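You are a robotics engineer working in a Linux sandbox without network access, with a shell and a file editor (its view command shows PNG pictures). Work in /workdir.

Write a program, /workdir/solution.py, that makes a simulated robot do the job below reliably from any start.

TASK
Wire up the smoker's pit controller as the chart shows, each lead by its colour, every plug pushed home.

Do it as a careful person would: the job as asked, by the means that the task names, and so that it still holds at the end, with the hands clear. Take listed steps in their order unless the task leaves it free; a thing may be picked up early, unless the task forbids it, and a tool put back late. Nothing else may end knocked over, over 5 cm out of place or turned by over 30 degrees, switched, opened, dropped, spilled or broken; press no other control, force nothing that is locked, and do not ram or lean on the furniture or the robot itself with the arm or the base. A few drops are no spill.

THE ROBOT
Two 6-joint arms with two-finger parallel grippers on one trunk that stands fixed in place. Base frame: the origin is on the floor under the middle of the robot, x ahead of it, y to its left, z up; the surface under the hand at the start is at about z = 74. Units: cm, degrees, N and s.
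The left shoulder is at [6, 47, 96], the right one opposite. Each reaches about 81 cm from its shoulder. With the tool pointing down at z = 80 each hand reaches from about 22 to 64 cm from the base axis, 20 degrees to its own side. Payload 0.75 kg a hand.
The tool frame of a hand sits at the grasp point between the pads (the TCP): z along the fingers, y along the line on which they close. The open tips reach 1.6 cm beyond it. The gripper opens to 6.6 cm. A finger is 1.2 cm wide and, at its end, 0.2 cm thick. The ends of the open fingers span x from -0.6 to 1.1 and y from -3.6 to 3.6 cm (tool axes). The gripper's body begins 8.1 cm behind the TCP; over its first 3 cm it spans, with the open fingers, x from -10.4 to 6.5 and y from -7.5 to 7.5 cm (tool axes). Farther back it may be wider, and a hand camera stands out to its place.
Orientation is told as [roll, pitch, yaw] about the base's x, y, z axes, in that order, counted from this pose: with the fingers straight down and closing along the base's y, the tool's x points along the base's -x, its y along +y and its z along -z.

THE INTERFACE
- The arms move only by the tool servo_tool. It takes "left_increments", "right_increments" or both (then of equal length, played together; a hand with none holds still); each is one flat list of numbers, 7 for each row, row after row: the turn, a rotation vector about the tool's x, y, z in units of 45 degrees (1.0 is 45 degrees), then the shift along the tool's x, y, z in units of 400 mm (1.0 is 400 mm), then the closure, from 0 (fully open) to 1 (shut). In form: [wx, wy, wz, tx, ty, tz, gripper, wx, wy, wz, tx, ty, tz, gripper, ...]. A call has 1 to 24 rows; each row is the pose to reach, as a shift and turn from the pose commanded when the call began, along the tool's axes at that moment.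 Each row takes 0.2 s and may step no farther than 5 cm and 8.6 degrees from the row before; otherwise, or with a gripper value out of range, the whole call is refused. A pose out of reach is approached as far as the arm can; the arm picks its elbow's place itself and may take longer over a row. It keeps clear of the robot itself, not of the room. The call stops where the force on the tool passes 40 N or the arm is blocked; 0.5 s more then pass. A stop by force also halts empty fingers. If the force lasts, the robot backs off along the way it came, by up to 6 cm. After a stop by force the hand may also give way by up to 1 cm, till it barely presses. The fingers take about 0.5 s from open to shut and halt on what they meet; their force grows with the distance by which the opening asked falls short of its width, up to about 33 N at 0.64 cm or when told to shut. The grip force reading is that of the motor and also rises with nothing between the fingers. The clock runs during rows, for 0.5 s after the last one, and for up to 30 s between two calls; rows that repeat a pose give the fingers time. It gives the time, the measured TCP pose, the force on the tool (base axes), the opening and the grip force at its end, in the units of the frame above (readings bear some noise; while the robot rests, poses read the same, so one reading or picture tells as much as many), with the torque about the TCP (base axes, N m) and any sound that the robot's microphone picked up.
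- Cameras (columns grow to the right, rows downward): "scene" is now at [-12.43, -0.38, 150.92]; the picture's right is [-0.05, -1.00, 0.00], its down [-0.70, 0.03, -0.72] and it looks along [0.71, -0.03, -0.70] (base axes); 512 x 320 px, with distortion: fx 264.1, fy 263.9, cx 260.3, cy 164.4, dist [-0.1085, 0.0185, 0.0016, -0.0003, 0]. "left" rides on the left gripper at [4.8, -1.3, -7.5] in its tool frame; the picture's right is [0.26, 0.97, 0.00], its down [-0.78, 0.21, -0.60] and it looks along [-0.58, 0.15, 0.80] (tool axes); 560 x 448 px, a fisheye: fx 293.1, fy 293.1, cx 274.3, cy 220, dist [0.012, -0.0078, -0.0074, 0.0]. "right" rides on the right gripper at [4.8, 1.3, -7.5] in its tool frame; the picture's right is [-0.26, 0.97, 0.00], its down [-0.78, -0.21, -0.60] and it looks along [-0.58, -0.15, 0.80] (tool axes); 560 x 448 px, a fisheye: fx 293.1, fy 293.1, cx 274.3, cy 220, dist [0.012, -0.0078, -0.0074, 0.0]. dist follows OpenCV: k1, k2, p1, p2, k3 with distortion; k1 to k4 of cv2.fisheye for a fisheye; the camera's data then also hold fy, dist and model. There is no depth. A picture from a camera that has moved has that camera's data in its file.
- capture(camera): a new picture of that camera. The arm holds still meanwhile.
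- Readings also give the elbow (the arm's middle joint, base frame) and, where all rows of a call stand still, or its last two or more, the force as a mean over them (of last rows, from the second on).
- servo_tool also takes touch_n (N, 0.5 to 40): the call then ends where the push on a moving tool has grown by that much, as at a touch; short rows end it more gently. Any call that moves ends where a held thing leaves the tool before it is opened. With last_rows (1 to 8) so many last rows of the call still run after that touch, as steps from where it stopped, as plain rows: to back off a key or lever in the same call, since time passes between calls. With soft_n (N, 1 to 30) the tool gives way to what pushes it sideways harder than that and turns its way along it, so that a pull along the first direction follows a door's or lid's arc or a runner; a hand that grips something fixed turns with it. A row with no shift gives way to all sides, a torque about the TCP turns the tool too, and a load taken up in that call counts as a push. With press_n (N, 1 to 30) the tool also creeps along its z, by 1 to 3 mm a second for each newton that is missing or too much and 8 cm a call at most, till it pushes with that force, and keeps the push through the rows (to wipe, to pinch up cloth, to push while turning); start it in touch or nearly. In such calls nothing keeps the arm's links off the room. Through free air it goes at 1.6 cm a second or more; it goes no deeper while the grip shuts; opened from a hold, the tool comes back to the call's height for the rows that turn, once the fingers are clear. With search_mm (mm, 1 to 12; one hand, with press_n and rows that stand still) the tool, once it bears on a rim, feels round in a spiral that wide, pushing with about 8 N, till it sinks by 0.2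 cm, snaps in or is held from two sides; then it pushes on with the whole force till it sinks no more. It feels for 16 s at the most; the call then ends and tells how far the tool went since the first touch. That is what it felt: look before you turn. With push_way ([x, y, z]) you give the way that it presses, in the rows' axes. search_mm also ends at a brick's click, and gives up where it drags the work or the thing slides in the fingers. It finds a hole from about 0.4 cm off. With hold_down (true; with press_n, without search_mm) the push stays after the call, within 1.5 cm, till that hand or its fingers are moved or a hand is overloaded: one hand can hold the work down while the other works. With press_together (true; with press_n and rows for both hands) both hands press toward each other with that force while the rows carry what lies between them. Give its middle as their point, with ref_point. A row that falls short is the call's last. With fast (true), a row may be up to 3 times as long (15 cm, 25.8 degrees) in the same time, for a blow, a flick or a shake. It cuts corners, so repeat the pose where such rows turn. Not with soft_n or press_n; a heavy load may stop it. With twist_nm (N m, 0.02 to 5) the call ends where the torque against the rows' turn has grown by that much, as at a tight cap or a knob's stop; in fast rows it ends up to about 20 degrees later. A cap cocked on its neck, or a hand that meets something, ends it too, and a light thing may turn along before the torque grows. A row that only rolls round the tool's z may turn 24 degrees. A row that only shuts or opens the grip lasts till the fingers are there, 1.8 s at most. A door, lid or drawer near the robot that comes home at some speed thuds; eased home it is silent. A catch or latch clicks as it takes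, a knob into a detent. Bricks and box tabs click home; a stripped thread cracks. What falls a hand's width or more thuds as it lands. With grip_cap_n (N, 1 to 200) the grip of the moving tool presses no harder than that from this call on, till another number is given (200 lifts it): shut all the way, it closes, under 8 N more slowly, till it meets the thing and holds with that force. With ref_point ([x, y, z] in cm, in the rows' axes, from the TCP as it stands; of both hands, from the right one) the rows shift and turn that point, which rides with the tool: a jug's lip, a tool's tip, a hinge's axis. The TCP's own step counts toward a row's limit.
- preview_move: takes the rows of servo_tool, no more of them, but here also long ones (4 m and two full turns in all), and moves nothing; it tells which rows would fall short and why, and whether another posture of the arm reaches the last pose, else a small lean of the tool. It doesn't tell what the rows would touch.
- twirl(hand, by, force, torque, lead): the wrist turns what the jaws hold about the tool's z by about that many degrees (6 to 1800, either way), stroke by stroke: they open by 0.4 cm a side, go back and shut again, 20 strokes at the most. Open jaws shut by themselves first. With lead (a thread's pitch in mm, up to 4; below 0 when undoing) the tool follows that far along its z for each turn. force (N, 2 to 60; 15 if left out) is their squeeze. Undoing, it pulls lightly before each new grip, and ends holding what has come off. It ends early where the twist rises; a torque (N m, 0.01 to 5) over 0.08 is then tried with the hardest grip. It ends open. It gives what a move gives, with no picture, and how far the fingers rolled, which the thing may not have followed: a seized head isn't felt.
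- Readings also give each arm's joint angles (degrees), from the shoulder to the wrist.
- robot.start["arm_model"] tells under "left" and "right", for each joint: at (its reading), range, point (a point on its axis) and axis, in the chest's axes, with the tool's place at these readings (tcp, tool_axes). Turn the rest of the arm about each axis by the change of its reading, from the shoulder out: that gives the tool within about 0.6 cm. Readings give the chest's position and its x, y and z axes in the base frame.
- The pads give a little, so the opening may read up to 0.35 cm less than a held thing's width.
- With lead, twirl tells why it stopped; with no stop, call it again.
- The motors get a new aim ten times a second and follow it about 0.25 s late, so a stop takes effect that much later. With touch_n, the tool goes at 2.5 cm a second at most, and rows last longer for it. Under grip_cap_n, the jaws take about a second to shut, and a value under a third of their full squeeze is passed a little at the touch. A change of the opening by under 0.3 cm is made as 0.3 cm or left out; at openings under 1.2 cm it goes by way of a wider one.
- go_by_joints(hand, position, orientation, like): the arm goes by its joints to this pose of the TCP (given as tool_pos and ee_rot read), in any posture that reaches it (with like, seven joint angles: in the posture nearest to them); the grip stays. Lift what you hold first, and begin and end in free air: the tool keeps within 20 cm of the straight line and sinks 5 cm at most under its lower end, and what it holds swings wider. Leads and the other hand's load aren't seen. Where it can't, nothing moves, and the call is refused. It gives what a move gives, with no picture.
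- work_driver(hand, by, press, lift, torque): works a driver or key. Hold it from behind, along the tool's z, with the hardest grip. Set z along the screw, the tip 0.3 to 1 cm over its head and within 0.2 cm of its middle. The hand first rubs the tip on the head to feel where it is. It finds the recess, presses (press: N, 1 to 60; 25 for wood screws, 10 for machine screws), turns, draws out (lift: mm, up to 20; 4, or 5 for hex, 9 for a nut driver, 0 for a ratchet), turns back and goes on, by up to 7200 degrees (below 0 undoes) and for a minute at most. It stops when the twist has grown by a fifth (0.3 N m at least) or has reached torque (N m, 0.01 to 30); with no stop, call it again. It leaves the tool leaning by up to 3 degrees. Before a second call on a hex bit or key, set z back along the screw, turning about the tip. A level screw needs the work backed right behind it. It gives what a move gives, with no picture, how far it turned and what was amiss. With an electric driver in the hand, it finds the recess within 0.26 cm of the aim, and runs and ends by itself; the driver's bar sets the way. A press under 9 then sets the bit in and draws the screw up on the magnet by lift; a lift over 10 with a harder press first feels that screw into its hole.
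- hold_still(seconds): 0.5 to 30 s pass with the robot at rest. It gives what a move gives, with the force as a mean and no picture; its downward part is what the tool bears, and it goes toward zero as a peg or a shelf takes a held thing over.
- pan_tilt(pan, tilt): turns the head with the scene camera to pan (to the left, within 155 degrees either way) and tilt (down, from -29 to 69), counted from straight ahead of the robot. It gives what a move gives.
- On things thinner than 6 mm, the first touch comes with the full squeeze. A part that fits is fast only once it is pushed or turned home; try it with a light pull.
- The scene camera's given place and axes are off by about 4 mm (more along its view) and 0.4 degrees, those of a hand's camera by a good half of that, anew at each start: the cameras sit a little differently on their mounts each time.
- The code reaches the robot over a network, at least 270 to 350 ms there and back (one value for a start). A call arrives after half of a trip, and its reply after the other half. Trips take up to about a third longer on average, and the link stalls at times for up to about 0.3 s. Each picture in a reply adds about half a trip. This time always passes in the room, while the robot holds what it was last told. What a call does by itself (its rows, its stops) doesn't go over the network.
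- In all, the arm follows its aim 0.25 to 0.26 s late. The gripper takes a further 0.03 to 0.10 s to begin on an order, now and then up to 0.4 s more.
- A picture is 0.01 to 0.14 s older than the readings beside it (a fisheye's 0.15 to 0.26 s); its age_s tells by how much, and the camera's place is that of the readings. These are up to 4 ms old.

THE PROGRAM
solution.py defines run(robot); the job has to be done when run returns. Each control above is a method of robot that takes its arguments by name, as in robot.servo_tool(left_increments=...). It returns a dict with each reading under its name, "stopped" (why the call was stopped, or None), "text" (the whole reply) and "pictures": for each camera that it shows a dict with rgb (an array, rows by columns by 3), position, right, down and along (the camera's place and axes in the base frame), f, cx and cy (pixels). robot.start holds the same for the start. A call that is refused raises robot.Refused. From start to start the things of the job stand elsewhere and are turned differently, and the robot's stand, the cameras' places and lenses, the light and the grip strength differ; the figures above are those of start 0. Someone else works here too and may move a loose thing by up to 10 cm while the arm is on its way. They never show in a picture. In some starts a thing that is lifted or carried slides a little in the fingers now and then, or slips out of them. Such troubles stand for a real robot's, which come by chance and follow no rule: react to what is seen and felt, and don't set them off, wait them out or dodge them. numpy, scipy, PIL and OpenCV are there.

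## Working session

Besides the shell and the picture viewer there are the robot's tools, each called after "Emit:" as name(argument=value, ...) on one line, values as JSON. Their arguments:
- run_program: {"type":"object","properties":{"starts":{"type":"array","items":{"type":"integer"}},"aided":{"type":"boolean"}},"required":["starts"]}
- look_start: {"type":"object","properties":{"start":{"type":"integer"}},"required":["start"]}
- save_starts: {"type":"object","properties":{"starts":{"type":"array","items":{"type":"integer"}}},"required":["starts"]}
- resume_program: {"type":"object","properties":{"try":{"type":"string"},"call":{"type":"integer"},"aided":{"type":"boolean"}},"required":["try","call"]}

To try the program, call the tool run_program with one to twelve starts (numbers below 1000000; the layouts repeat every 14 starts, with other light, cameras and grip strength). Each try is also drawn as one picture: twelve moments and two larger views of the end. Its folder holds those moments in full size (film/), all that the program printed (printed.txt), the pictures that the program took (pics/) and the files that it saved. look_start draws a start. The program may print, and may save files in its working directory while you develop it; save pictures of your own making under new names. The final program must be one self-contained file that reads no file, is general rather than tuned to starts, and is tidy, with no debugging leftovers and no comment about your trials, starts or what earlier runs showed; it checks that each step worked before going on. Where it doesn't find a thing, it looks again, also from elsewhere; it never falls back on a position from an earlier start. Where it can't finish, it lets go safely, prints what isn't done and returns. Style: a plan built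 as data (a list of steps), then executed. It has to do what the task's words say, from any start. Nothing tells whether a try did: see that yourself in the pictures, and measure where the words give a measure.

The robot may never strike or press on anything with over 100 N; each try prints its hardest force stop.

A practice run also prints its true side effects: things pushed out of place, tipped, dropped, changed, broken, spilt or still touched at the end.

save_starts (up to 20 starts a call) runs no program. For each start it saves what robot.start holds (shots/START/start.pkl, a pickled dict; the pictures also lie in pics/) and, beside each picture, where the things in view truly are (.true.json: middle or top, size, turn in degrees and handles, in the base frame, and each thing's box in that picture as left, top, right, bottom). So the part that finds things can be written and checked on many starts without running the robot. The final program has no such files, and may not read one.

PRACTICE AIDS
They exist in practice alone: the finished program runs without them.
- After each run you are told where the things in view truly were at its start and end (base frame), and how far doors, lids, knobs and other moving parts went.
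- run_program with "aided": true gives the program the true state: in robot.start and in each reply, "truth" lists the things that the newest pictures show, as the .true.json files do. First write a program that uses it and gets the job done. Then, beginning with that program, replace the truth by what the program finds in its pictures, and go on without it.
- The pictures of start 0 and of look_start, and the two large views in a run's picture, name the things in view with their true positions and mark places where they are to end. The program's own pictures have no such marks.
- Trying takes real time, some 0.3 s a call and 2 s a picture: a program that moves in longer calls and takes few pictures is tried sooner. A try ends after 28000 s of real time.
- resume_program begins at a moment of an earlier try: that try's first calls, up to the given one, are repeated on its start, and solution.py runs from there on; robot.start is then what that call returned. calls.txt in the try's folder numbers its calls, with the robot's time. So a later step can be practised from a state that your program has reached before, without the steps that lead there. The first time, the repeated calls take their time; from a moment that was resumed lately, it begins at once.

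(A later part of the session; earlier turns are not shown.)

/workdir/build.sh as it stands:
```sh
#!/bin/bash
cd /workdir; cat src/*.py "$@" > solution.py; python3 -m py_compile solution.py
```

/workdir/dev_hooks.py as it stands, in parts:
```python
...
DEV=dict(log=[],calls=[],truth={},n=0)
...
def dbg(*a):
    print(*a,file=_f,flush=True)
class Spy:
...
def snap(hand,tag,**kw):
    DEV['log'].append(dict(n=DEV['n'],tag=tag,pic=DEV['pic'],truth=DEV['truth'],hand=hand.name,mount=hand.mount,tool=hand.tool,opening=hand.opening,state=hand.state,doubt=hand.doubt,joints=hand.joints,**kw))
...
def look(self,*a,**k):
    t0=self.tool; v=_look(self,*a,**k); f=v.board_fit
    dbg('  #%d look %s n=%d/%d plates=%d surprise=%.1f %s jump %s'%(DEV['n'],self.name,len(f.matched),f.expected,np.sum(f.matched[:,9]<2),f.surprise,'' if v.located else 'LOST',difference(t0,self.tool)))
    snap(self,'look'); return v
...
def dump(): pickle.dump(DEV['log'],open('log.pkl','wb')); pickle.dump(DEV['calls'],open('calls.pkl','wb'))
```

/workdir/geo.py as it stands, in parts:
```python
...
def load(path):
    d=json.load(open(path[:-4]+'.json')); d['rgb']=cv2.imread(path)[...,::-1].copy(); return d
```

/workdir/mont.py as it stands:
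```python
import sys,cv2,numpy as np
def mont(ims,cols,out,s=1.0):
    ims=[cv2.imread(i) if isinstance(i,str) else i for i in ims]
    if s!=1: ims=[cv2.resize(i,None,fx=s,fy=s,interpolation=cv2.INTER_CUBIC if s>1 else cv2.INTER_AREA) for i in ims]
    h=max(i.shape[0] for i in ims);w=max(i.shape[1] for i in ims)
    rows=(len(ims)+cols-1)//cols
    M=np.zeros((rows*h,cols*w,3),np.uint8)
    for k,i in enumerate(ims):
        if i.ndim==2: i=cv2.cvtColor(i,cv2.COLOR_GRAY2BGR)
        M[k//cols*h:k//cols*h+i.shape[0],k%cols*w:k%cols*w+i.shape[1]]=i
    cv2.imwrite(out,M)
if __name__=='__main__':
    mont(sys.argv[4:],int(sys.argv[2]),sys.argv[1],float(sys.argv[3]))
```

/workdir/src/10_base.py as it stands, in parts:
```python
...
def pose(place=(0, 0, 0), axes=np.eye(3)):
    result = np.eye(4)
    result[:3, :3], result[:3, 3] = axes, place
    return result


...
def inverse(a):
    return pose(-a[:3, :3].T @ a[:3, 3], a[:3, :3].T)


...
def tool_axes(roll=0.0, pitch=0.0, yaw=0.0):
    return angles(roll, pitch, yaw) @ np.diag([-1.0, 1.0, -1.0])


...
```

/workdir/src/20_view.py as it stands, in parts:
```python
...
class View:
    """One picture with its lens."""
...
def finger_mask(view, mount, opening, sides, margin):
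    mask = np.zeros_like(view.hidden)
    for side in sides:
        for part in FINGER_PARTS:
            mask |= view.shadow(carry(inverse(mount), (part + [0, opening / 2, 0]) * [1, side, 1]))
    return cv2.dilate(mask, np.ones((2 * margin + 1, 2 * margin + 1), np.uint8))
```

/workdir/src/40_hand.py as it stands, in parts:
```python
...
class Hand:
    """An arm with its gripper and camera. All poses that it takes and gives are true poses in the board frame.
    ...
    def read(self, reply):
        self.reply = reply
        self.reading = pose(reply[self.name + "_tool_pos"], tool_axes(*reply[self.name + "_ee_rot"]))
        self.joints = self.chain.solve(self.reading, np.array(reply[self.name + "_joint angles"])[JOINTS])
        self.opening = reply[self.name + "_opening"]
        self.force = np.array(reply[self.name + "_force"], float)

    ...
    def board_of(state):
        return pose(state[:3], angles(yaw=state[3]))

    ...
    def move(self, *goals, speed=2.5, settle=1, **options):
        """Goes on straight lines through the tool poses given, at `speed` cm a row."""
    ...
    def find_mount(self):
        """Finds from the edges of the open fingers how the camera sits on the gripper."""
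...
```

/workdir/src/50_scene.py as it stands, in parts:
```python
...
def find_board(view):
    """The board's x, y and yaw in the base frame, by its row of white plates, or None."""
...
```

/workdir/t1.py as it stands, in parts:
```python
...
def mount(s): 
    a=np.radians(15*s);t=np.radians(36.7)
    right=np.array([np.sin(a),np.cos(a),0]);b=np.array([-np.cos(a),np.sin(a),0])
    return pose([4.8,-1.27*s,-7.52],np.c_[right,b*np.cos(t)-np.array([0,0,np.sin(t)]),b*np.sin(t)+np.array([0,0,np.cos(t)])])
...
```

```bash
cd /workdir; ls runs/008_start0/film runs/008_start0/pics | tr '\n' ' '; python3 - <<'E'
import glob,cv2
from mont import mont
f=sorted(glob.glob('runs/008_start0/pics/*_left.png'))
print(len(f))
mont([f[i] for i in (13,14,23,24,25,26,33,34,35) if i<len(f)],3,'v/a.png')
E
```

```text
runs/008_start0/film: 00_0s.png 01_10s.png 02_33s.png 03_45s.png 04_62s.png 05_73s.png 06_93s.png 07_107s.png 08_126s.png 09_144s.png 10_173s.png 11_187s.png  runs/008_start0/pics: 000_left.json 000_left.png 000_right.json 000_right.png 000_scene.json 000_scene.png 005_scene.json 005_scene.png 007_left.json 007_left.png 010_left.json 010_left.png 012_left.json 012_left.png 015_left.json 015_left.png 019_left.json 019_left.png 021_left.json 021_left.png 024_left.json 024_left.png 029_left.json 029_left.png 031_left.json 031_left.png 034_left.json 034_left.png 036_left.json 036_left.png 039_left.json 039_left.png 048_left.json 048_left.png 050_left.json 050_left.png 053_left.json 053_left.png 055_left.json 055_left.png 058_left.json 058_left.png 060_left.json 060_left.png 063_left.json 063_left.png 071_left.json 071_left.png 074_left.json 074_left.png 076_left.json 076_left.png 079_left.json 079_left.png 081_left.json 081_left.png 096_left.json 096_left.png 098_left.json 098_left.png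 100_left.json 100_left.png 103_left.json 103_left.png 105_left.json 105_left.png 107_left.json 107_left.png 115_left.json 115_left.png 118_left.json 118_left.png 120_left.json 120_left.png 122_left.json 122_left.png 125_left.json 125_left.png 136_left.json 136_left.png 139_left.json 139_left.png 141_left.json 141_left.png 39
```

View /workdir/v/a.png

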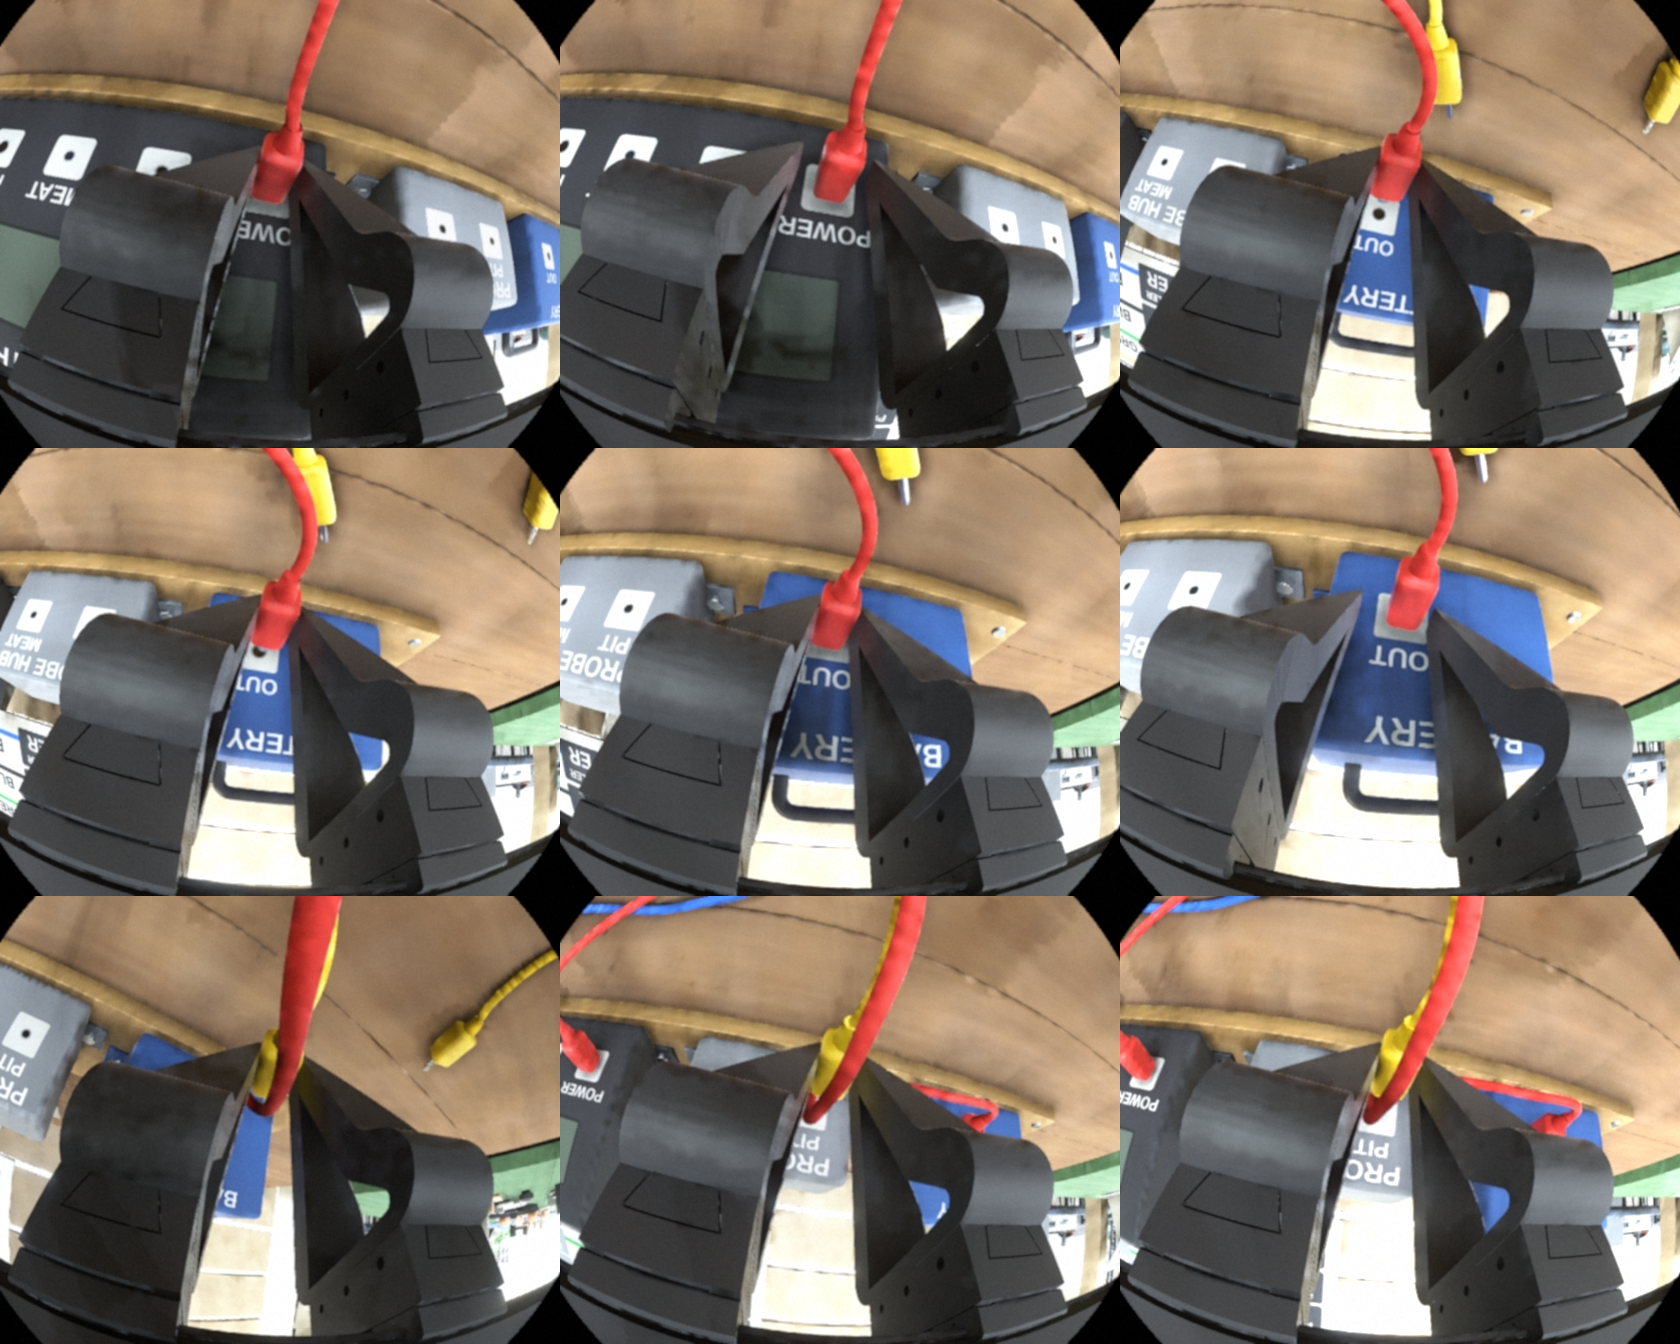

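```bash
cd /workdir
ls runs; python3 - <<'E'
import cv2,glob
from mont import mont
ims=[]
for s in range(14):
    f=glob.glob(f'shots/{s}/pics/*scene.png')[0]
    im=cv2.imread(f)[90:230,60:440].copy(); im=cv2.resize(im,None,fx=1.6,fy=1.6,interpolation=cv2.INTER_CUBIC); cv2.putText(im,str(s),(5,20),0,.7,(255,255,255),2); ims.append(im)
mont(ims,3,'v/a.png')
E
```

```text
002_start1
003_start0
004_start0
005_start1
005_start2
005_start6
005_start7
005_start8
006_start3
007_start0
008_start0
```

View /workdir/v/a.png

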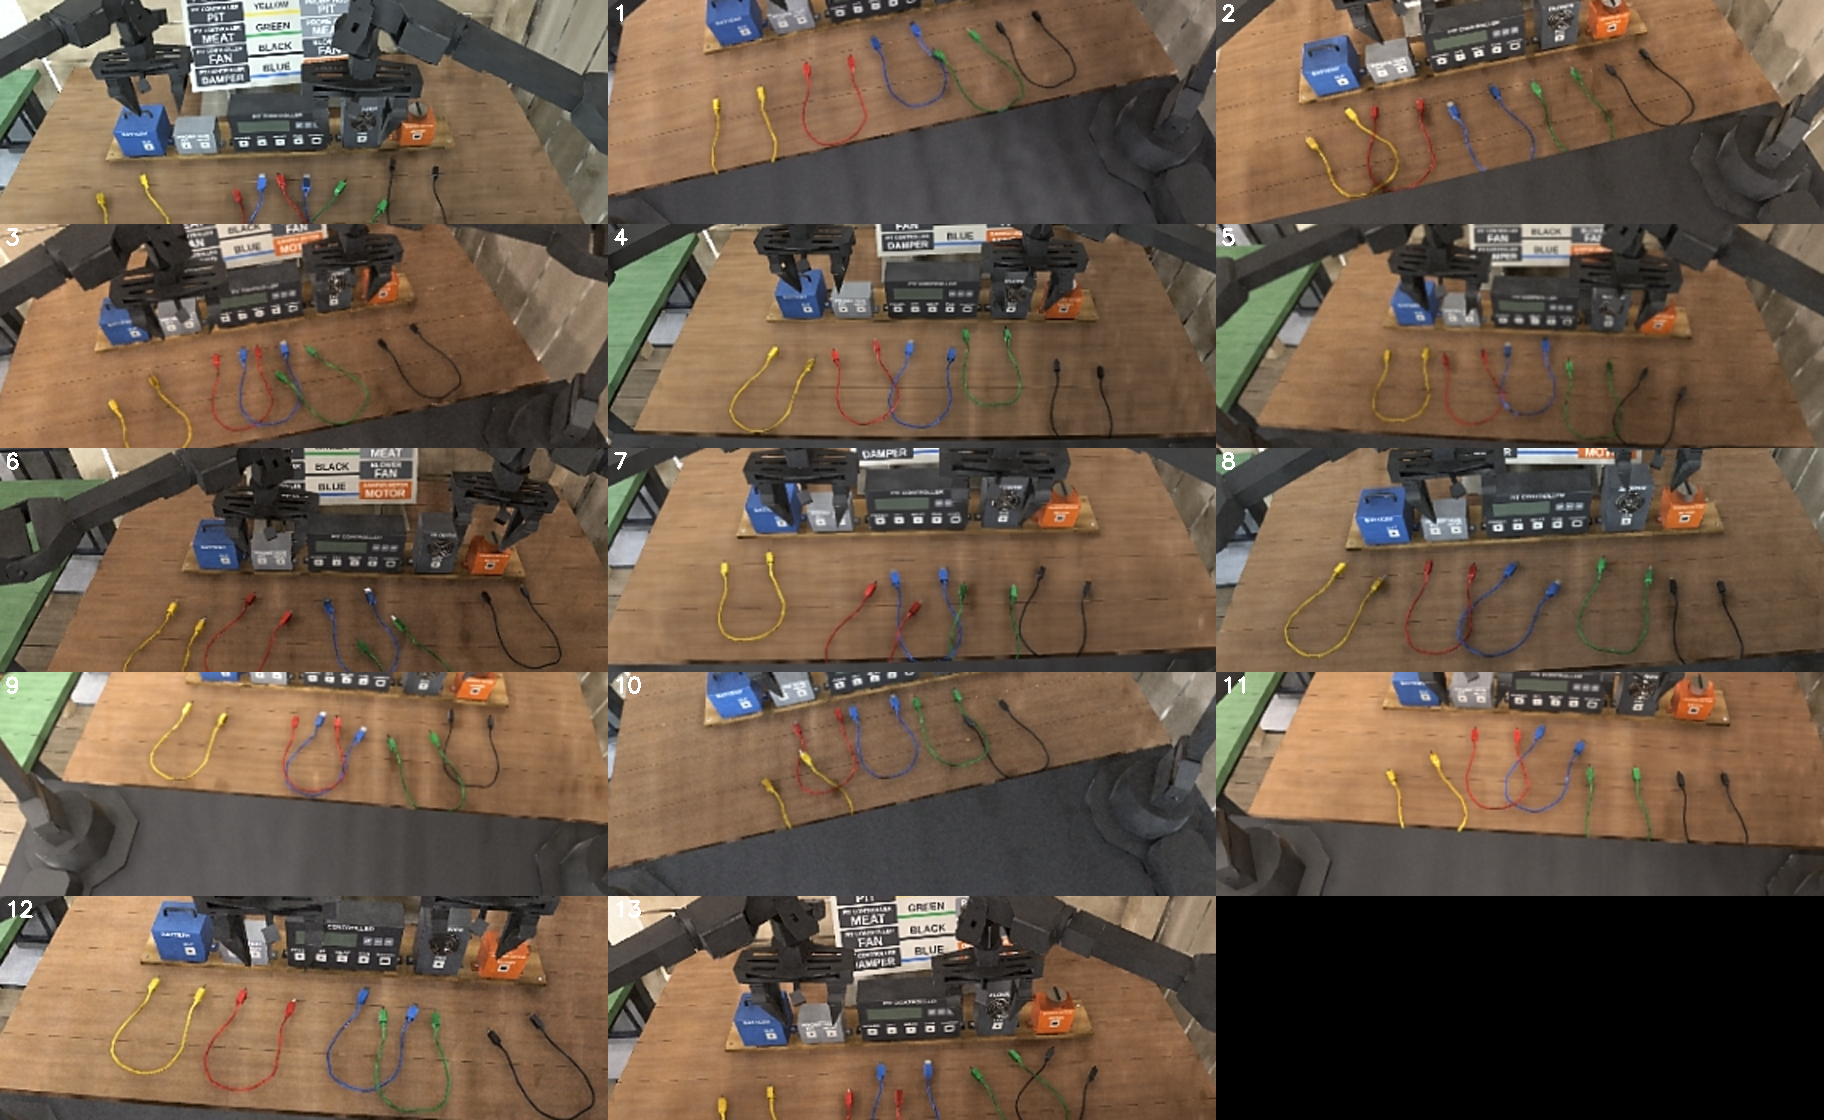

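```bash
cd /workdir; cat > exp3.py <<'E'
def run(robot):
    robot=Spy(robot)
    try:
        H={n:Hand(robot,n) for n in ('left','right')}
        base=lambda h,p,**k:inverse(h.board_of(h.state))@pose(p,tool_axes(**k))
        for h in H.values(): h.move(base(h,[30,46*h.side,96]),speed=4)
        robot.pan_tilt(pan=0,tilt=50)
        b=find_board(View(robot.capture(camera='scene')['pictures']['scene'])); dbg('board',b)
        DEV['log'].append(dict(tag='scene',pic=DEV['pic'],truth=DEV['truth'],board=b))
        for h in H.values():
            h.state[:4]=b
            h.move(base(h,[32,36*h.side,90],pitch=25))
            dbg('mount',h.find_mount(),h.mount[:3,3]-h.given_mount[:3,3]);snap(h,'mount')
            for k,(y,yaw,p) in enumerate(((26,0,25),(16,-15,20),(10,10,30))):
                h.move(pose([-13,y*h.side,6],tool_axes(pitch=-p,yaw=yaw*h.side)),settle=2); h.look(search=k==0); dbg(h.state)
            for y in (12.5,37.5):
                h.move(base(h,[33,y*h.side,98]),speed=4,settle=2); h.look(); DEV['log'][-1]['tag']='survey'
            h.move(base(h,[30,46*h.side,96]),speed=4)
    finally: dump()
E
./build.sh dev_hooks.py exp3.py
```

```text
(no output)
```

Emit:
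run_program(starts=[14,15,16,17,18,19,20,21,22,23,24,25], aided=true)

```text
start 14: the program ran to its end; ended at 57 s after 30 calls; force stops 0; side effects: none; picture: runs/009_start14/film.png
truly, at the start (base frame, cm): yellow lead middle [34.3, 34.9, 74.3]; yellow plug middle [42.6, 45.0, 74.6], turned -62.0 degrees; yellow plug middle [47.4, 36.2, 74.6], turned -62.0 degrees; red lead middle [32.7, 5.7, 74.6]; red plug middle [42.2, 14.4, 74.6], turned -71.0 degrees; red plug middle [45.8, 5.0, 74.6], turned -72.0 degrees; blue lead middle [33.0, 5.4, 74.5]; blue plug middle [45.3, 9.3, 74.6], turned -91.0 degrees; blue plug middle [44.7, -0.7, 74.7], turned -95.0 degrees; green lead middle [30.6, -5.8, 74.3]; green plug middle [43.4, -8.3, 74.6], turned -123.0 degrees; green plug middle [38.0, -16.7, 74.6], turned -123.0 degrees; black lead middle [35.9, -23.4, 74.3]; black plug middle [49.1, -20.7, 74.6], turned -107.0 degrees; black plug middle [46.3, -30.3, 74.6], turned -107.0 degrees
truly, at the end (base frame, cm): yellow lead middle [34.3, 34.9, 74.3]; yellow plug middle [42.6, 45.0, 74.6], turned -62.0 degrees; yellow plug middle [47.4, 36.2, 74.6], turned -62.0 degrees; red lead middle [32.7, 5.7, 74.6]; red plug middle [42.2, 14.4, 74.6], turned -71.0 degrees; red plug middle [45.8, 5.0, 74.6], turned -72.0 degrees; blue lead middle [33.0, 5.4, 74.5]; blue plug middle [45.3, 9.3, 74.6], turned -91.0 degrees; blue plug middle [44.7, -0.7, 74.7], turned -95.0 degrees; green lead middle [30.6, -5.8, 74.3]; green plug middle [43.4, -8.3, 74.6], turned -123.0 degrees; green plug middle [38.0, -16.7, 74.6], turned -123.0 degrees; black lead middle [35.9, -23.4, 74.3]; black plug middle [49.1, -20.7, 74.6], turned -107.0 degrees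; black plug middle [46.3, -30.3, 74.6], turned -107.0 degrees

start 15: the program ran to its end; ended at 55 s after 30 calls; force stops 0; side effects: none; picture: runs/009_start15/film.png
truly, at the start (base frame, cm): yellow lead middle [26.7, 27.9, 74.2]; yellow plug middle [38.5, 33.6, 74.6], turned -87.0 degrees; yellow plug middle [39.1, 23.6, 74.6], turned -87.0 degrees; red lead middle [30.5, 8.6, 74.3]; red plug middle [42.6, 13.1, 74.6], turned -93.0 degrees; red plug middle [42.2, 3.1, 74.6], turned -93.0 degrees; blue lead middle [35.2, -10.1, 74.3]; blue plug middle [46.3, -3.2, 74.6], turned -80.0 degrees; blue plug middle [48.0, -13.0, 74.6], turned -80.0 degrees; green lead middle [30.0, -25.5, 74.3]; green plug middle [39.5, -16.5, 74.6], turned -69.0 degrees; green plug middle [43.1, -25.9, 74.6], turned -69.0 degrees; black lead middle [32.8, -39.6, 74.3]; black plug middle [43.8, -32.7, 74.6], turned -81.0 degrees; black plug middle [45.4, -42.6, 74.6], turned -81.0 degrees
truly, at the end (base frame, cm): yellow lead middle [26.7, 27.9, 74.2]; yellow plug middle [38.5, 33.6, 74.6], turned -87.0 degrees; yellow plug middle [39.1, 23.6, 74.6], turned -87.0 degrees; red lead middle [30.5, 8.6, 74.3]; red plug middle [42.6, 13.1, 74.6], turned -93.0 degrees; red plug middle [42.2, 3.1, 74.6], turned -93.0 degrees; blue lead middle [35.2, -10.1, 74.3]; blue plug middle [46.3, -3.2, 74.6], turned -80.0 degrees; blue plug middle [48.0, -13.0, 74.6], turned -80.0 degrees; green lead middle [30.0, -25.5, 74.3]; green plug middle [39.5, -16.5, 74.6], turned -69.0 degrees; green plug middle [43.1, -25.9, 74.6], turned -69.0 degrees; black lead middle [32.8, -39.6, 74.3]; black plug middle [43.8, -32.7, 74.6], turned -81.0 degrees; black plug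 middle [45.4, -42.6, 74.6], turned -81.0 degrees

start 16: the program ran to its end; ended at 56 s after 30 calls; force stops 0; side effects: none; picture: runs/009_start16/film.png
truly, at the start (base frame, cm): yellow lead middle [29.9, 23.2, 74.4]; yellow plug middle [37.6, 33.8, 74.6], turned -59.0 degrees; yellow plug middle [42.8, 25.3, 74.6], turned -59.0 degrees; red lead middle [29.5, 15.4, 74.3]; red plug middle [41.7, 19.9, 74.7], turned -94.0 degrees; red plug middle [41.0, 9.8, 74.6], turned -92.0 degrees; blue lead middle [27.4, -5.2, 74.3]; blue plug middle [37.6, 3.0, 74.6], turned -74.0 degrees; blue plug middle [40.4, -6.6, 74.6], turned -74.0 degrees; green lead middle [28.0, -22.4, 74.3]; green plug middle [39.3, -15.7, 74.6], turned -82.0 degrees; green plug middle [40.7, -25.6, 74.6], turned -82.0 degrees; black lead middle [29.7, -42.1, 74.3]; black plug middle [39.6, -33.8, 74.6], turned -73.0 degrees; black plug middle [42.6, -43.4, 74.6], turned -73.0 degrees
truly, at the end (base frame, cm): yellow lead middle [29.9, 23.2, 74.4]; yellow plug middle [37.6, 33.8, 74.6], turned -59.0 degrees; yellow plug middle [42.8, 25.3, 74.6], turned -59.0 degrees; red lead middle [29.5, 15.4, 74.3]; red plug middle [41.7, 19.9, 74.7], turned -94.0 degrees; red plug middle [41.0, 9.8, 74.6], turned -92.0 degrees; blue lead middle [27.4, -5.2, 74.3]; blue plug middle [37.6, 3.0, 74.6], turned -74.0 degrees; blue plug middle [40.4, -6.6, 74.6], turned -74.0 degrees; green lead middle [28.0, -22.4, 74.3]; green plug middle [39.3, -15.7, 74.6], turned -82.0 degrees; green plug middle [40.7, -25.6, 74.6], turned -82.0 degrees; black lead middle [29.7, -42.1, 74.3]; black plug middle [39.6, -33.8, 74.6], turned -73.0 degrees; black plug middle [42.6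, -43.4, 74.6], turned -73.0 degrees

start 17: the program ran to its end; ended at 57 s after 30 calls; force stops 0; side effects: none; picture: runs/009_start17/film.png
truly, at the start (base frame, cm): yellow lead middle [28.6, 25.5, 74.3]; yellow plug middle [37.1, 35.5, 74.6], turned -63.0 degrees; yellow plug middle [41.6, 26.6, 74.6], turned -63.0 degrees; red lead middle [33.1, 6.9, 74.3]; red plug middle [45.0, 11.8, 74.6], turned -91.0 degrees; red plug middle [45.0, 1.8, 74.6], turned -91.0 degrees; blue lead middle [32.8, 0.7, 74.4]; blue plug middle [45.1, 5.4, 74.6], turned -94.0 degrees; blue plug middle [44.6, -4.6, 74.6], turned -88.0 degrees; green lead middle [30.1, -13.5, 74.3]; green plug middle [37.2, -2.4, 74.7], turned -57.0 degrees; green plug middle [42.9, -10.6, 74.6], turned -55.0 degrees; black lead middle [31.5, -36.7, 74.3]; black plug middle [41.2, -28.2, 74.6], turned -72.0 degrees; black plug middle [44.3, -37.7, 74.6], turned -72.0 degrees
truly, at the end (base frame, cm): yellow lead middle [28.6, 25.5, 74.3]; yellow plug middle [37.1, 35.5, 74.6], turned -63.0 degrees; yellow plug middle [41.6, 26.6, 74.6], turned -63.0 degrees; red lead middle [33.1, 6.9, 74.3]; red plug middle [45.0, 11.8, 74.6], turned -91.0 degrees; red plug middle [45.0, 1.8, 74.6], turned -91.0 degrees; blue lead middle [32.8, 0.7, 74.4]; blue plug middle [45.1, 5.4, 74.6], turned -94.0 degrees; blue plug middle [44.6, -4.6, 74.6], turned -88.0 degrees; green lead middle [30.1, -13.5, 74.3]; green plug middle [37.2, -2.4, 74.7], turned -57.0 degrees; green plug middle [42.9, -10.6, 74.6], turned -55.0 degrees; black lead middle [31.5, -36.7, 74.3]; black plug middle [41.2, -28.2, 74.6], turned -72.0 degrees; black plug middle [44.3, -37.7, 74.6], turned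 -72.0 degrees

start 18: the program ran to its end; ended at 56 s after 30 calls; force stops 0; side effects: none; picture: runs/009_start18/film.png
truly, at the start (base frame, cm): yellow lead middle [30.8, 36.9, 74.3]; yellow plug middle [43.9, 37.6, 74.6], turned -110.0 degrees; yellow plug middle [40.5, 28.1, 74.6], turned -110.0 degrees; red lead middle [32.9, 14.3, 74.4]; red plug middle [42.6, 22.7, 74.6], turned -71.0 degrees; red plug middle [45.8, 13.2, 74.6], turned -74.0 degrees; blue lead middle [32.3, 2.7, 74.3]; blue plug middle [45.0, 5.4, 74.7], turned -100.0 degrees; blue plug middle [43.2, -4.4, 74.6], turned -101.0 degrees; green lead middle [37.2, -13.2, 74.3]; green plug middle [49.3, -8.0, 74.6], turned -89.0 degrees; green plug middle [49.4, -18.0, 74.6], turned -89.0 degrees; black lead middle [27.3, -31.5, 74.2]; black plug middle [39.8, -28.4, 74.6], turned -99.0 degrees; black plug middle [38.2, -38.3, 74.6], turned -99.0 degrees
truly, at the end (base frame, cm): yellow lead middle [30.8, 36.9, 74.3]; yellow plug middle [43.9, 37.6, 74.6], turned -110.0 degrees; yellow plug middle [40.5, 28.1, 74.6], turned -110.0 degrees; red lead middle [32.9, 14.3, 74.4]; red plug middle [42.6, 22.7, 74.6], turned -71.0 degrees; red plug middle [45.8, 13.2, 74.6], turned -74.0 degrees; blue lead middle [32.3, 2.7, 74.3]; blue plug middle [45.0, 5.4, 74.7], turned -100.0 degrees; blue plug middle [43.2, -4.4, 74.6], turned -101.0 degrees; green lead middle [37.2, -13.2, 74.3]; green plug middle [49.3, -8.0, 74.6], turned -89.0 degrees; green plug middle [49.4, -18.0, 74.6], turned -89.0 degrees; black lead middle [27.3, -31.5, 74.2]; black plug middle [39.8, -28.4, 74.6], turned -99.0 degrees; black plug middle [38.2, -38.3, 74.6], turned -99.0 degrees

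start 19: the program ran to its end; ended at 54 s after 30 calls; force stops 0; side effects: none; picture: runs/009_start19/film.png
truly, at the start (base frame, cm): yellow lead middle [32.7, 35.9, 74.3]; yellow plug middle [44.0, 42.6, 74.6], turned -81.0 degrees; yellow plug middle [45.5, 32.7, 74.6], turned -81.0 degrees; red lead middle [33.1, 18.5, 74.4]; red plug middle [43.2, 27.1, 74.6], turned -70.0 degrees; red plug middle [45.5, 17.6, 74.6], turned -71.0 degrees; blue lead middle [36.0, 5.7, 74.5]; blue plug middle [46.9, 11.7, 74.6], turned -86.0 degrees; blue plug middle [49.1, 2.1, 74.6], turned -84.0 degrees; green lead middle [30.7, -9.5, 74.4]; green plug middle [42.7, -4.1, 74.6], turned -87.0 degrees; green plug middle [43.0, -14.0, 74.6], turned -90.0 degrees; black lead middle [28.4, -21.0, 74.3]; black plug middle [41.3, -22.4, 74.6], turned -120.0 degrees; black plug middle [36.3, -31.1, 74.6], turned -120.0 degrees
truly, at the end (base frame, cm): yellow lead middle [32.7, 35.9, 74.3]; yellow plug middle [44.0, 42.6, 74.6], turned -81.0 degrees; yellow plug middle [45.5, 32.7, 74.6], turned -81.0 degrees; red lead middle [33.1, 18.5, 74.4]; red plug middle [43.2, 27.1, 74.6], turned -70.0 degrees; red plug middle [45.5, 17.6, 74.6], turned -71.0 degrees; blue lead middle [36.0, 5.7, 74.5]; blue plug middle [46.9, 11.7, 74.6], turned -86.0 degrees; blue plug middle [49.1, 2.1, 74.6], turned -84.0 degrees; green lead middle [30.7, -9.5, 74.4]; green plug middle [42.7, -4.1, 74.6], turned -87.0 degrees; green plug middle [43.0, -14.0, 74.6], turned -90.0 degrees; black lead middle [28.4, -21.0, 74.3]; black plug middle [41.3, -22.4, 74.6], turned -120.0 degrees; black plug middle [36.3, -31.1, 74.6], turned -120.0 degrees

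start 20: the program ran to its end; ended at 56 s after 30 calls; force stops 0; side effects: none; picture: runs/009_start20/film.png
truly, at the start (base frame, cm): yellow lead middle [28.8, 36.1, 74.3]; yellow plug middle [42.5, 36.3, 74.6], turned -101.0 degrees; yellow plug middle [38.1, 28.7, 74.6], turned -104.0 degrees; red lead middle [32.5, 19.6, 74.3]; red plug middle [45.6, 18.7, 74.6], turned -110.0 degrees; red plug middle [40.8, 10.1, 74.6], turned -117.0 degrees; blue lead middle [34.0, -7.2, 74.3]; blue plug middle [44.2, 1.0, 74.6], turned -74.0 degrees; blue plug middle [47.0, -8.7, 74.6], turned -74.0 degrees; green lead middle [27.1, -17.6, 74.3]; green plug middle [34.0, -6.4, 74.7], turned -54.0 degrees; green plug middle [39.8, -14.5, 74.6], turned -54.0 degrees; black lead middle [36.8, -42.7, 74.3]; black plug middle [47.6, -35.6, 74.6], turned -80.0 degrees; black plug middle [49.4, -45.5, 74.6], turned -80.0 degrees
truly, at the end (base frame, cm): yellow lead middle [28.8, 36.1, 74.3]; yellow plug middle [42.5, 36.3, 74.6], turned -101.0 degrees; yellow plug middle [38.1, 28.7, 74.6], turned -104.0 degrees; red lead middle [32.5, 19.6, 74.3]; red plug middle [45.6, 18.7, 74.6], turned -110.0 degrees; red plug middle [40.8, 10.1, 74.6], turned -117.0 degrees; blue lead middle [34.0, -7.2, 74.3]; blue plug middle [44.2, 1.0, 74.6], turned -74.0 degrees; blue plug middle [47.0, -8.7, 74.6], turned -74.0 degrees; green lead middle [27.1, -17.6, 74.3]; green plug middle [34.0, -6.4, 74.7], turned -54.0 degrees; green plug middle [39.8, -14.5, 74.6], turned -54.0 degrees; black lead middle [36.8, -42.7, 74.3]; black plug middle [47.6, -35.6, 74.6], turned -80.0 degrees; black plug middle [49.4, -45.5, 74.6], turned -80.0 degrees

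start 21: the program ran to its end; ended at 54 s after 30 calls; force stops 0; side effects: none; picture: runs/009_start21/film.png
truly, at the start (base frame, cm): yellow lead middle [34.3, 34.4, 74.3]; yellow plug middle [44.6, 42.6, 74.6], turned -74.0 degrees; yellow plug middle [47.3, 32.9, 74.6], turned -74.0 degrees; red lead middle [25.3, 11.2, 74.2]; red plug middle [38.2, 10.0, 74.6], turned -117.0 degrees; red plug middle [33.4, 1.0, 74.7], turned -123.0 degrees; blue lead middle [29.2, -1.6, 74.4]; blue plug middle [41.0, 5.0, 74.6], turned -79.0 degrees; blue plug middle [41.5, -5.1, 74.6], turned -86.0 degrees; green lead middle [25.3, -12.4, 74.2]; green plug middle [37.6, -9.0, 74.7], turned -102.0 degrees; green plug middle [36.9, -19.5, 74.6], turned -101.0 degrees; black lead middle [28.7, -26.3, 74.3]; black plug middle [41.7, -26.2, 74.6], turned -115.0 degrees; black plug middle [37.7, -35.3, 74.6], turned -114.0 degrees
truly, at the end (base frame, cm): yellow lead middle [34.3, 34.4, 74.3]; yellow plug middle [44.6, 42.6, 74.6], turned -74.0 degrees; yellow plug middle [47.3, 32.9, 74.6], turned -74.0 degrees; red lead middle [25.3, 11.2, 74.2]; red plug middle [38.2, 10.0, 74.6], turned -117.0 degrees; red plug middle [33.4, 1.0, 74.7], turned -123.0 degrees; blue lead middle [29.2, -1.6, 74.4]; blue plug middle [41.0, 5.0, 74.6], turned -79.0 degrees; blue plug middle [41.5, -5.1, 74.6], turned -86.0 degrees; green lead middle [25.3, -12.4, 74.2]; green plug middle [37.6, -9.0, 74.7], turned -102.0 degrees; green plug middle [36.9, -19.5, 74.6], turned -101.0 degrees; black lead middle [28.7, -26.3, 74.3]; black plug middle [41.7, -26.2, 74.6], turned -115.0 degrees; black plug middle [37.7, -35.3, 74.6], turned -114.0 degrees

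start 22: the program ran to its end; ended at 55 s after 30 calls; force stops 0; side effects: none; picture: runs/009_start22/film.png
truly, at the start (base frame, cm): yellow lead middle [35.4, 38.4, 74.3]; yellow plug middle [48.5, 37.1, 74.6], turned -118.0 degrees; yellow plug middle [43.8, 28.3, 74.6], turned -118.0 degrees; red lead middle [34.8, 15.4, 74.3]; red plug middle [47.5, 18.3, 74.6], turned -96.0 degrees; red plug middle [45.6, 9.1, 74.7], turned -98.0 degrees; blue lead middle [33.2, 4.2, 74.4]; blue plug middle [45.7, 1.1, 74.6], turned -126.0 degrees; blue plug middle [40.1, -7.2, 74.6], turned -126.0 degrees; green lead middle [32.5, -18.2, 74.3]; green plug middle [45.7, -17.8, 74.6], turned -111.0 degrees; green plug middle [42.1, -27.1, 74.6], turned -111.0 degrees; black lead middle [26.7, -35.2, 74.2]; black plug middle [39.1, -31.4, 74.6], turned -96.0 degrees; black plug middle [38.0, -41.4, 74.6], turned -96.0 degrees
truly, at the end (base frame, cm): yellow lead middle [35.4, 38.4, 74.3]; yellow plug middle [48.5, 37.1, 74.6], turned -118.0 degrees; yellow plug middle [43.8, 28.3, 74.6], turned -118.0 degrees; red lead middle [34.8, 15.4, 74.3]; red plug middle [45.6, 9.1, 74.7], turned -98.0 degrees; blue lead middle [33.2, 4.2, 74.4]; blue plug middle [45.7, 1.1, 74.6], turned -126.0 degrees; blue plug middle [40.1, -7.2, 74.6], turned -126.0 degrees; green lead middle [32.5, -18.2, 74.3]; green plug middle [45.7, -17.8, 74.6], turned -111.0 degrees; green plug middle [42.1, -27.1, 74.6], turned -111.0 degrees; black lead middle [26.7, -35.2, 74.2]; black plug middle [39.1, -31.4, 74.6], turned -96.0 degrees; black plug middle [38.0, -41.4, 74.6], turned -96.0 degrees

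start 23: the program ran to its end; ended at 57 s after 30 calls; force stops 0; side effects: none; picture: runs/009_start23/film.png
truly, at the start (base frame, cm): yellow lead middle [32.3, 37.3, 74.3]; yellow plug middle [45.3, 39.0, 74.6], turned -105.0 degrees; yellow plug middle [42.7, 29.4, 74.6], turned -105.0 degrees; red lead middle [31.4, 6.0, 74.5]; red plug middle [43.0, 11.6, 74.6], turned -94.0 degrees; red plug middle [43.4, 1.4, 74.6], turned -84.0 degrees; blue lead middle [31.0, 5.4, 74.3]; blue plug middle [44.0, 5.6, 74.6], turned -106.0 degrees; blue plug middle [40.4, -4.1, 74.7], turned -116.0 degrees; green lead middle [28.7, -20.9, 74.4]; green plug middle [38.8, -11.7, 74.6], turned -69.0 degrees; green plug middle [41.4, -21.7, 74.7], turned -68.0 degrees; black lead middle [36.2, -30.4, 74.3]; black plug middle [48.5, -26.5, 74.6], turned -96.0 degrees; black plug middle [47.6, -36.5, 74.6], turned -96.0 degrees
truly, at the end (base frame, cm): yellow lead middle [32.3, 37.3, 74.3]; yellow plug middle [45.3, 39.0, 74.6], turned -105.0 degrees; yellow plug middle [42.7, 29.4, 74.6], turned -105.0 degrees; red lead middle [31.4, 6.0, 74.5]; red plug middle [43.0, 11.6, 74.6], turned -94.0 degrees; red plug middle [43.4, 1.4, 74.6], turned -84.0 degrees; blue lead middle [31.0, 5.4, 74.3]; blue plug middle [44.0, 5.6, 74.6], turned -106.0 degrees; blue plug middle [40.4, -4.1, 74.7], turned -116.0 degrees; green lead middle [28.7, -20.9, 74.4]; green plug middle [38.8, -11.7, 74.6], turned -69.0 degrees; green plug middle [41.4, -21.7, 74.7], turned -68.0 degrees; black lead middle [36.2, -30.4, 74.3]; black plug middle [47.6, -36.5, 74.6], turned -96.0 degrees

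start 24: the program ran to its end; ended at 55 s after 30 calls; force stops 0; side effects: none; picture: runs/009_start24/film.png
truly, at the start (base frame, cm): yellow lead middle [25.3, 12.9, 74.2]; yellow plug middle [33.9, 22.8, 74.6], turned -63.0 degrees; yellow plug middle [38.4, 13.9, 74.6], turned -63.0 degrees; red lead middle [36.0, 9.6, 74.3]; red plug middle [46.9, 15.0, 74.6], turned -79.0 degrees; red plug middle [48.7, 5.1, 74.6], turned -79.0 degrees; blue lead middle [36.4, -4.2, 74.3]; blue plug middle [48.2, 1.5, 74.6], turned -87.0 degrees; blue plug middle [48.8, -8.5, 74.6], turned -87.0 degrees; green lead middle [35.3, -19.6, 74.3]; green plug middle [47.3, -13.4, 74.6], turned -90.0 degrees; green plug middle [47.4, -23.4, 74.6], turned -90.0 degrees; black lead middle [28.9, -31.9, 74.3]; black plug middle [39.0, -23.8, 74.6], turned -74.0 degrees; black plug middle [41.7, -33.4, 74.6], turned -74.0 degrees
truly, at the end (base frame, cm): yellow lead middle [25.3, 12.9, 74.2]; yellow plug middle [33.9, 22.8, 74.6], turned -63.0 degrees; yellow plug middle [38.4, 13.9, 74.6], turned -63.0 degrees; red lead middle [36.0, 9.6, 74.3]; red plug middle [46.9, 15.0, 74.6], turned -79.0 degrees; red plug middle [48.7, 5.1, 74.6], turned -79.0 degrees; blue lead middle [36.4, -4.2, 74.3]; blue plug middle [48.2, 1.5, 74.6], turned -87.0 degrees; blue plug middle [48.8, -8.5, 74.6], turned -87.0 degrees; green lead middle [35.3, -19.6, 74.3]; green plug middle [47.3, -13.4, 74.6], turned -90.0 degrees; black lead middle [28.9, -31.9, 74.3]; black plug middle [39.0, -23.8, 74.6], turned -74.0 degrees; black plug middle [41.7, -33.4, 74.6], turned -74.0 degrees

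start 25: the program ran to its end; ended at 55 s after 30 calls; force stops 0; side effects: none; picture: runs/009_start25/film.png
truly, at the start (base frame, cm): yellow lead middle [26.2, 24.2, 74.2]; yellow plug middle [34.0, 34.7, 74.6], turned -59.0 degrees; yellow plug middle [39.2, 26.1, 74.6], turned -59.0 degrees; red lead middle [34.8, 11.8, 74.4]; red plug middle [46.4, 18.1, 74.6], turned -86.0 degrees; red plug middle [46.8, 8.4, 74.7], turned -84.0 degrees; blue lead middle [35.0, 3.1, 74.3]; blue plug middle [48.2, 3.2, 74.6], turned -110.0 degrees; blue plug middle [44.3, -5.9, 74.6], turned -112.0 degrees; green lead middle [25.5, -13.9, 74.2]; green plug middle [37.4, -8.3, 74.6], turned -87.0 degrees; green plug middle [37.9, -18.3, 74.6], turned -87.0 degrees; black lead middle [25.6, -33.9, 74.2]; black plug middle [37.0, -27.9, 74.6], turned -85.0 degrees; black plug middle [37.9, -37.9, 74.6], turned -85.0 degrees
truly, at the end (base frame, cm): yellow lead middle [26.2, 24.2, 74.2]; yellow plug middle [34.0, 34.7, 74.6], turned -59.0 degrees; yellow plug middle [39.2, 26.1, 74.6], turned -59.0 degrees; red lead middle [34.8, 11.8, 74.4]; red plug middle [46.4, 18.1, 74.6], turned -86.0 degrees; red plug middle [46.8, 8.4, 74.7], turned -84.0 degrees; blue lead middle [35.0, 3.1, 74.3]; blue plug middle [48.2, 3.2, 74.6], turned -110.0 degrees; blue plug middle [44.3, -5.9, 74.6], turned -112.0 degrees; green lead middle [25.5, -13.9, 74.2]; green plug middle [37.4, -8.3, 74.6], turned -87.0 degrees; green plug middle [37.9, -18.3, 74.6], turned -87.0 degrees; black lead middle [25.6, -33.9, 74.2]; black plug middle [37.0, -27.9, 74.6], turned -85.0 degrees; black plug middle [37.9, -37.9, 74.6], turned -85.0 degrees
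```

```bash
cd /workdir; cat > dev.py <<'E'
import pickle,sys,glob,numpy as np
exec(''.join(open(f).read() for f in sorted(glob.glob('/workdir/src/[1-5]*.py'))))
np.set_printoptions(suppress=True,precision=2,linewidth=200)
from mont import mont
def L(run): return pickle.load(open(f'/workdir/runs/{run}/log.pkl','rb'))
def vw(e):
    v=View(e['pic']); v.hidden=finger_mask(v,e['mount'],e['opening'],(1,-1),2); v.camera=e['tool']@e['mount']; return v
def things(e):
    T=e['truth']; return T['things'] if isinstance(T,dict) else T
def bgr(a): return np.clip(a,0,255).astype(np.uint8)[...,::-1].copy()
E
for s in 14 15 16 17 18 19 20 21 22 23 24 25; do echo $s $(grep -E 'board|mount' runs/009_start$s/dbg.txt | tr '\n' ' ') $(grep look runs/009_start$s/dbg.txt | sed -E 's/.*n=([0-9/]+) plates=[0-9]+ surprise=([0-9.]+) (LOST)?.*/\1:\2\3/' | tr '\n' ' '); done
python3 - <<'E'
from dev import *
l=[e for e in L('009_start23') if e['tag']=='survey']
mont([bgr(e['pic']['rgb']) for e in l],2,'v/a.png')
E
```

```text
14 board [53.6 5.8 78.5 -1.5] mount True [0.2 0.14 0.24] mount True [-0.11 0. -0.11] 79/96:4.6 100/126:0.5 146/170:5.9 166/178:3.7 46/57:2.7 58/83:3.0 98/114:2.6 113/138:1.6 112/125:2.0 28/28:4.5
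15 board [54.2 -5.2 78.5 -3. ] mount True [-0.06 -0.2 -0.02] mount True [ 0.14 0.09 -0.34] 68/92:1.9 112/123:5.1 143/164:3.5 106/117:5.8 9/12:0.1LOST 72/98:3.1 98/108:5.0 121/148:1.6 158/180:2.2 40/49:1.8
16 board [49.2 -5.2 78.5 -1.5] mount True [-0.39 0.17 -0.26] mount True [ 0.29 -0.19 -0.12] 53/82:1.5 95/128:1.3 111/150:2.0 82/108:4.4 6/11:0.1LOST 99/124:4.1 101/119:1.9 122/155:2.7 144/178:4.0 52/79:2.7
17 board [54.4 0.8 78.5 -2. ] mount True [-0.34 0.14 0.73] mount True [ 0.02 -0.12 -0.01] 50/78:3.7 100/133:6.0 113/158:4.7 131/171:5.2 29/42:1.0 67/102:2.3 91/113:4.0 107/144:1.4 129/158:2.2 37/44:2.3
18 board [55. 1.2 78.5 -1.5] mount True [ 0.03 -0.06 0.08] mount True [-0.03 0.05 0.15] 61/77:5.9 104/123:5.3 139/163:1.5 153/168:2.9 37/40:1.0 61/75:3.6 102/115:2.0 125/148:1.8 137/156:1.7 44/44:0.9
19 board [55. 5.4 78.5 -2. ] mount True [ 0.43 0.15 -0.09] mount True [-0.08 0.01 -0.23] 81/86:7.2 109/119:1.9 158/179:4.6 173/183:3.3 53/60:0.3 80/95:2.9 100/111:2.2 111/132:0.7 120/132:1.9 36/38:0.6
20 board [54.4 -4.2 78.5 -1.5] mount True [-0.16 0.18 0.11] mount True [-0.47 -0.1 0.15] 54/74:3.4 106/130:1.5 128/157:2.1 120/138:2.6 22/27:0.3LOST 34/92:6.5LOST 42/103:2.6 23/117:6.5LOST 29/181:11.3LOST 9/51:0.6LOST
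21 board [54.2 0.2 78.5 -1.5] mount True [-0.17 0.18 -0.14] mount True [ 0.41 0.02 -0.23] 57/70:4.6 109/125:2.0 119/152:2.1 147/166:3.2 34/41:0.9 90/111:1.8 111/126:0.5 129/158:2.3 123/137:2.2 41/43:1.2
22 board [54.8 -3.6 78.5 -1. ] mount True [-0. -0.09 -0.33] mount True [ 0.04 -0.04 0.13] 61/80:4.2 95/120:1.3 123/151:6.6 109/134:6.7 13/22:4.7LOST 92/107:3.2 99/111:3.1 127/148:1.0 161/172:2.2 49/50:0.2
23 board [54.6 0.6 78.5 -2. ] mount True [ 0.13 -0.07 0.03] mount True [0.06 0.32 0.05] 77/91:7.6 99/119:0.8 141/169:2.2 144/159:3.7 33/44:1.0 100/109:7.4 103/111:2.6 130/156:1.8 134/149:4.0 41/42:2.4
24 board [54.2 -4.6 78.5 -2. ] mount True [0.05 0.06 0.08] mount True [ 0.01 0.14 -0.06] 83/87:4.2 121/124:1.6 151/163:4.5 110/131:3.2 18/18:1.2LOST 74/82:1.7 102/110:1.4 126/147:3.6 163/172:1.2 48/49:0.1
25 board [54.2 0.2 78.5 -2. ] mount True [ 0. -0.13 -0. ] mount True [-0.33 0.26 0. ] 66/72:4.8 112/121:4.4 146/166:2.9 143/155:3.8 40/40:1.4 45/51:1.2 91/106:4.5 110/135:2.8 138/154:1.6 38/43:0.5
```

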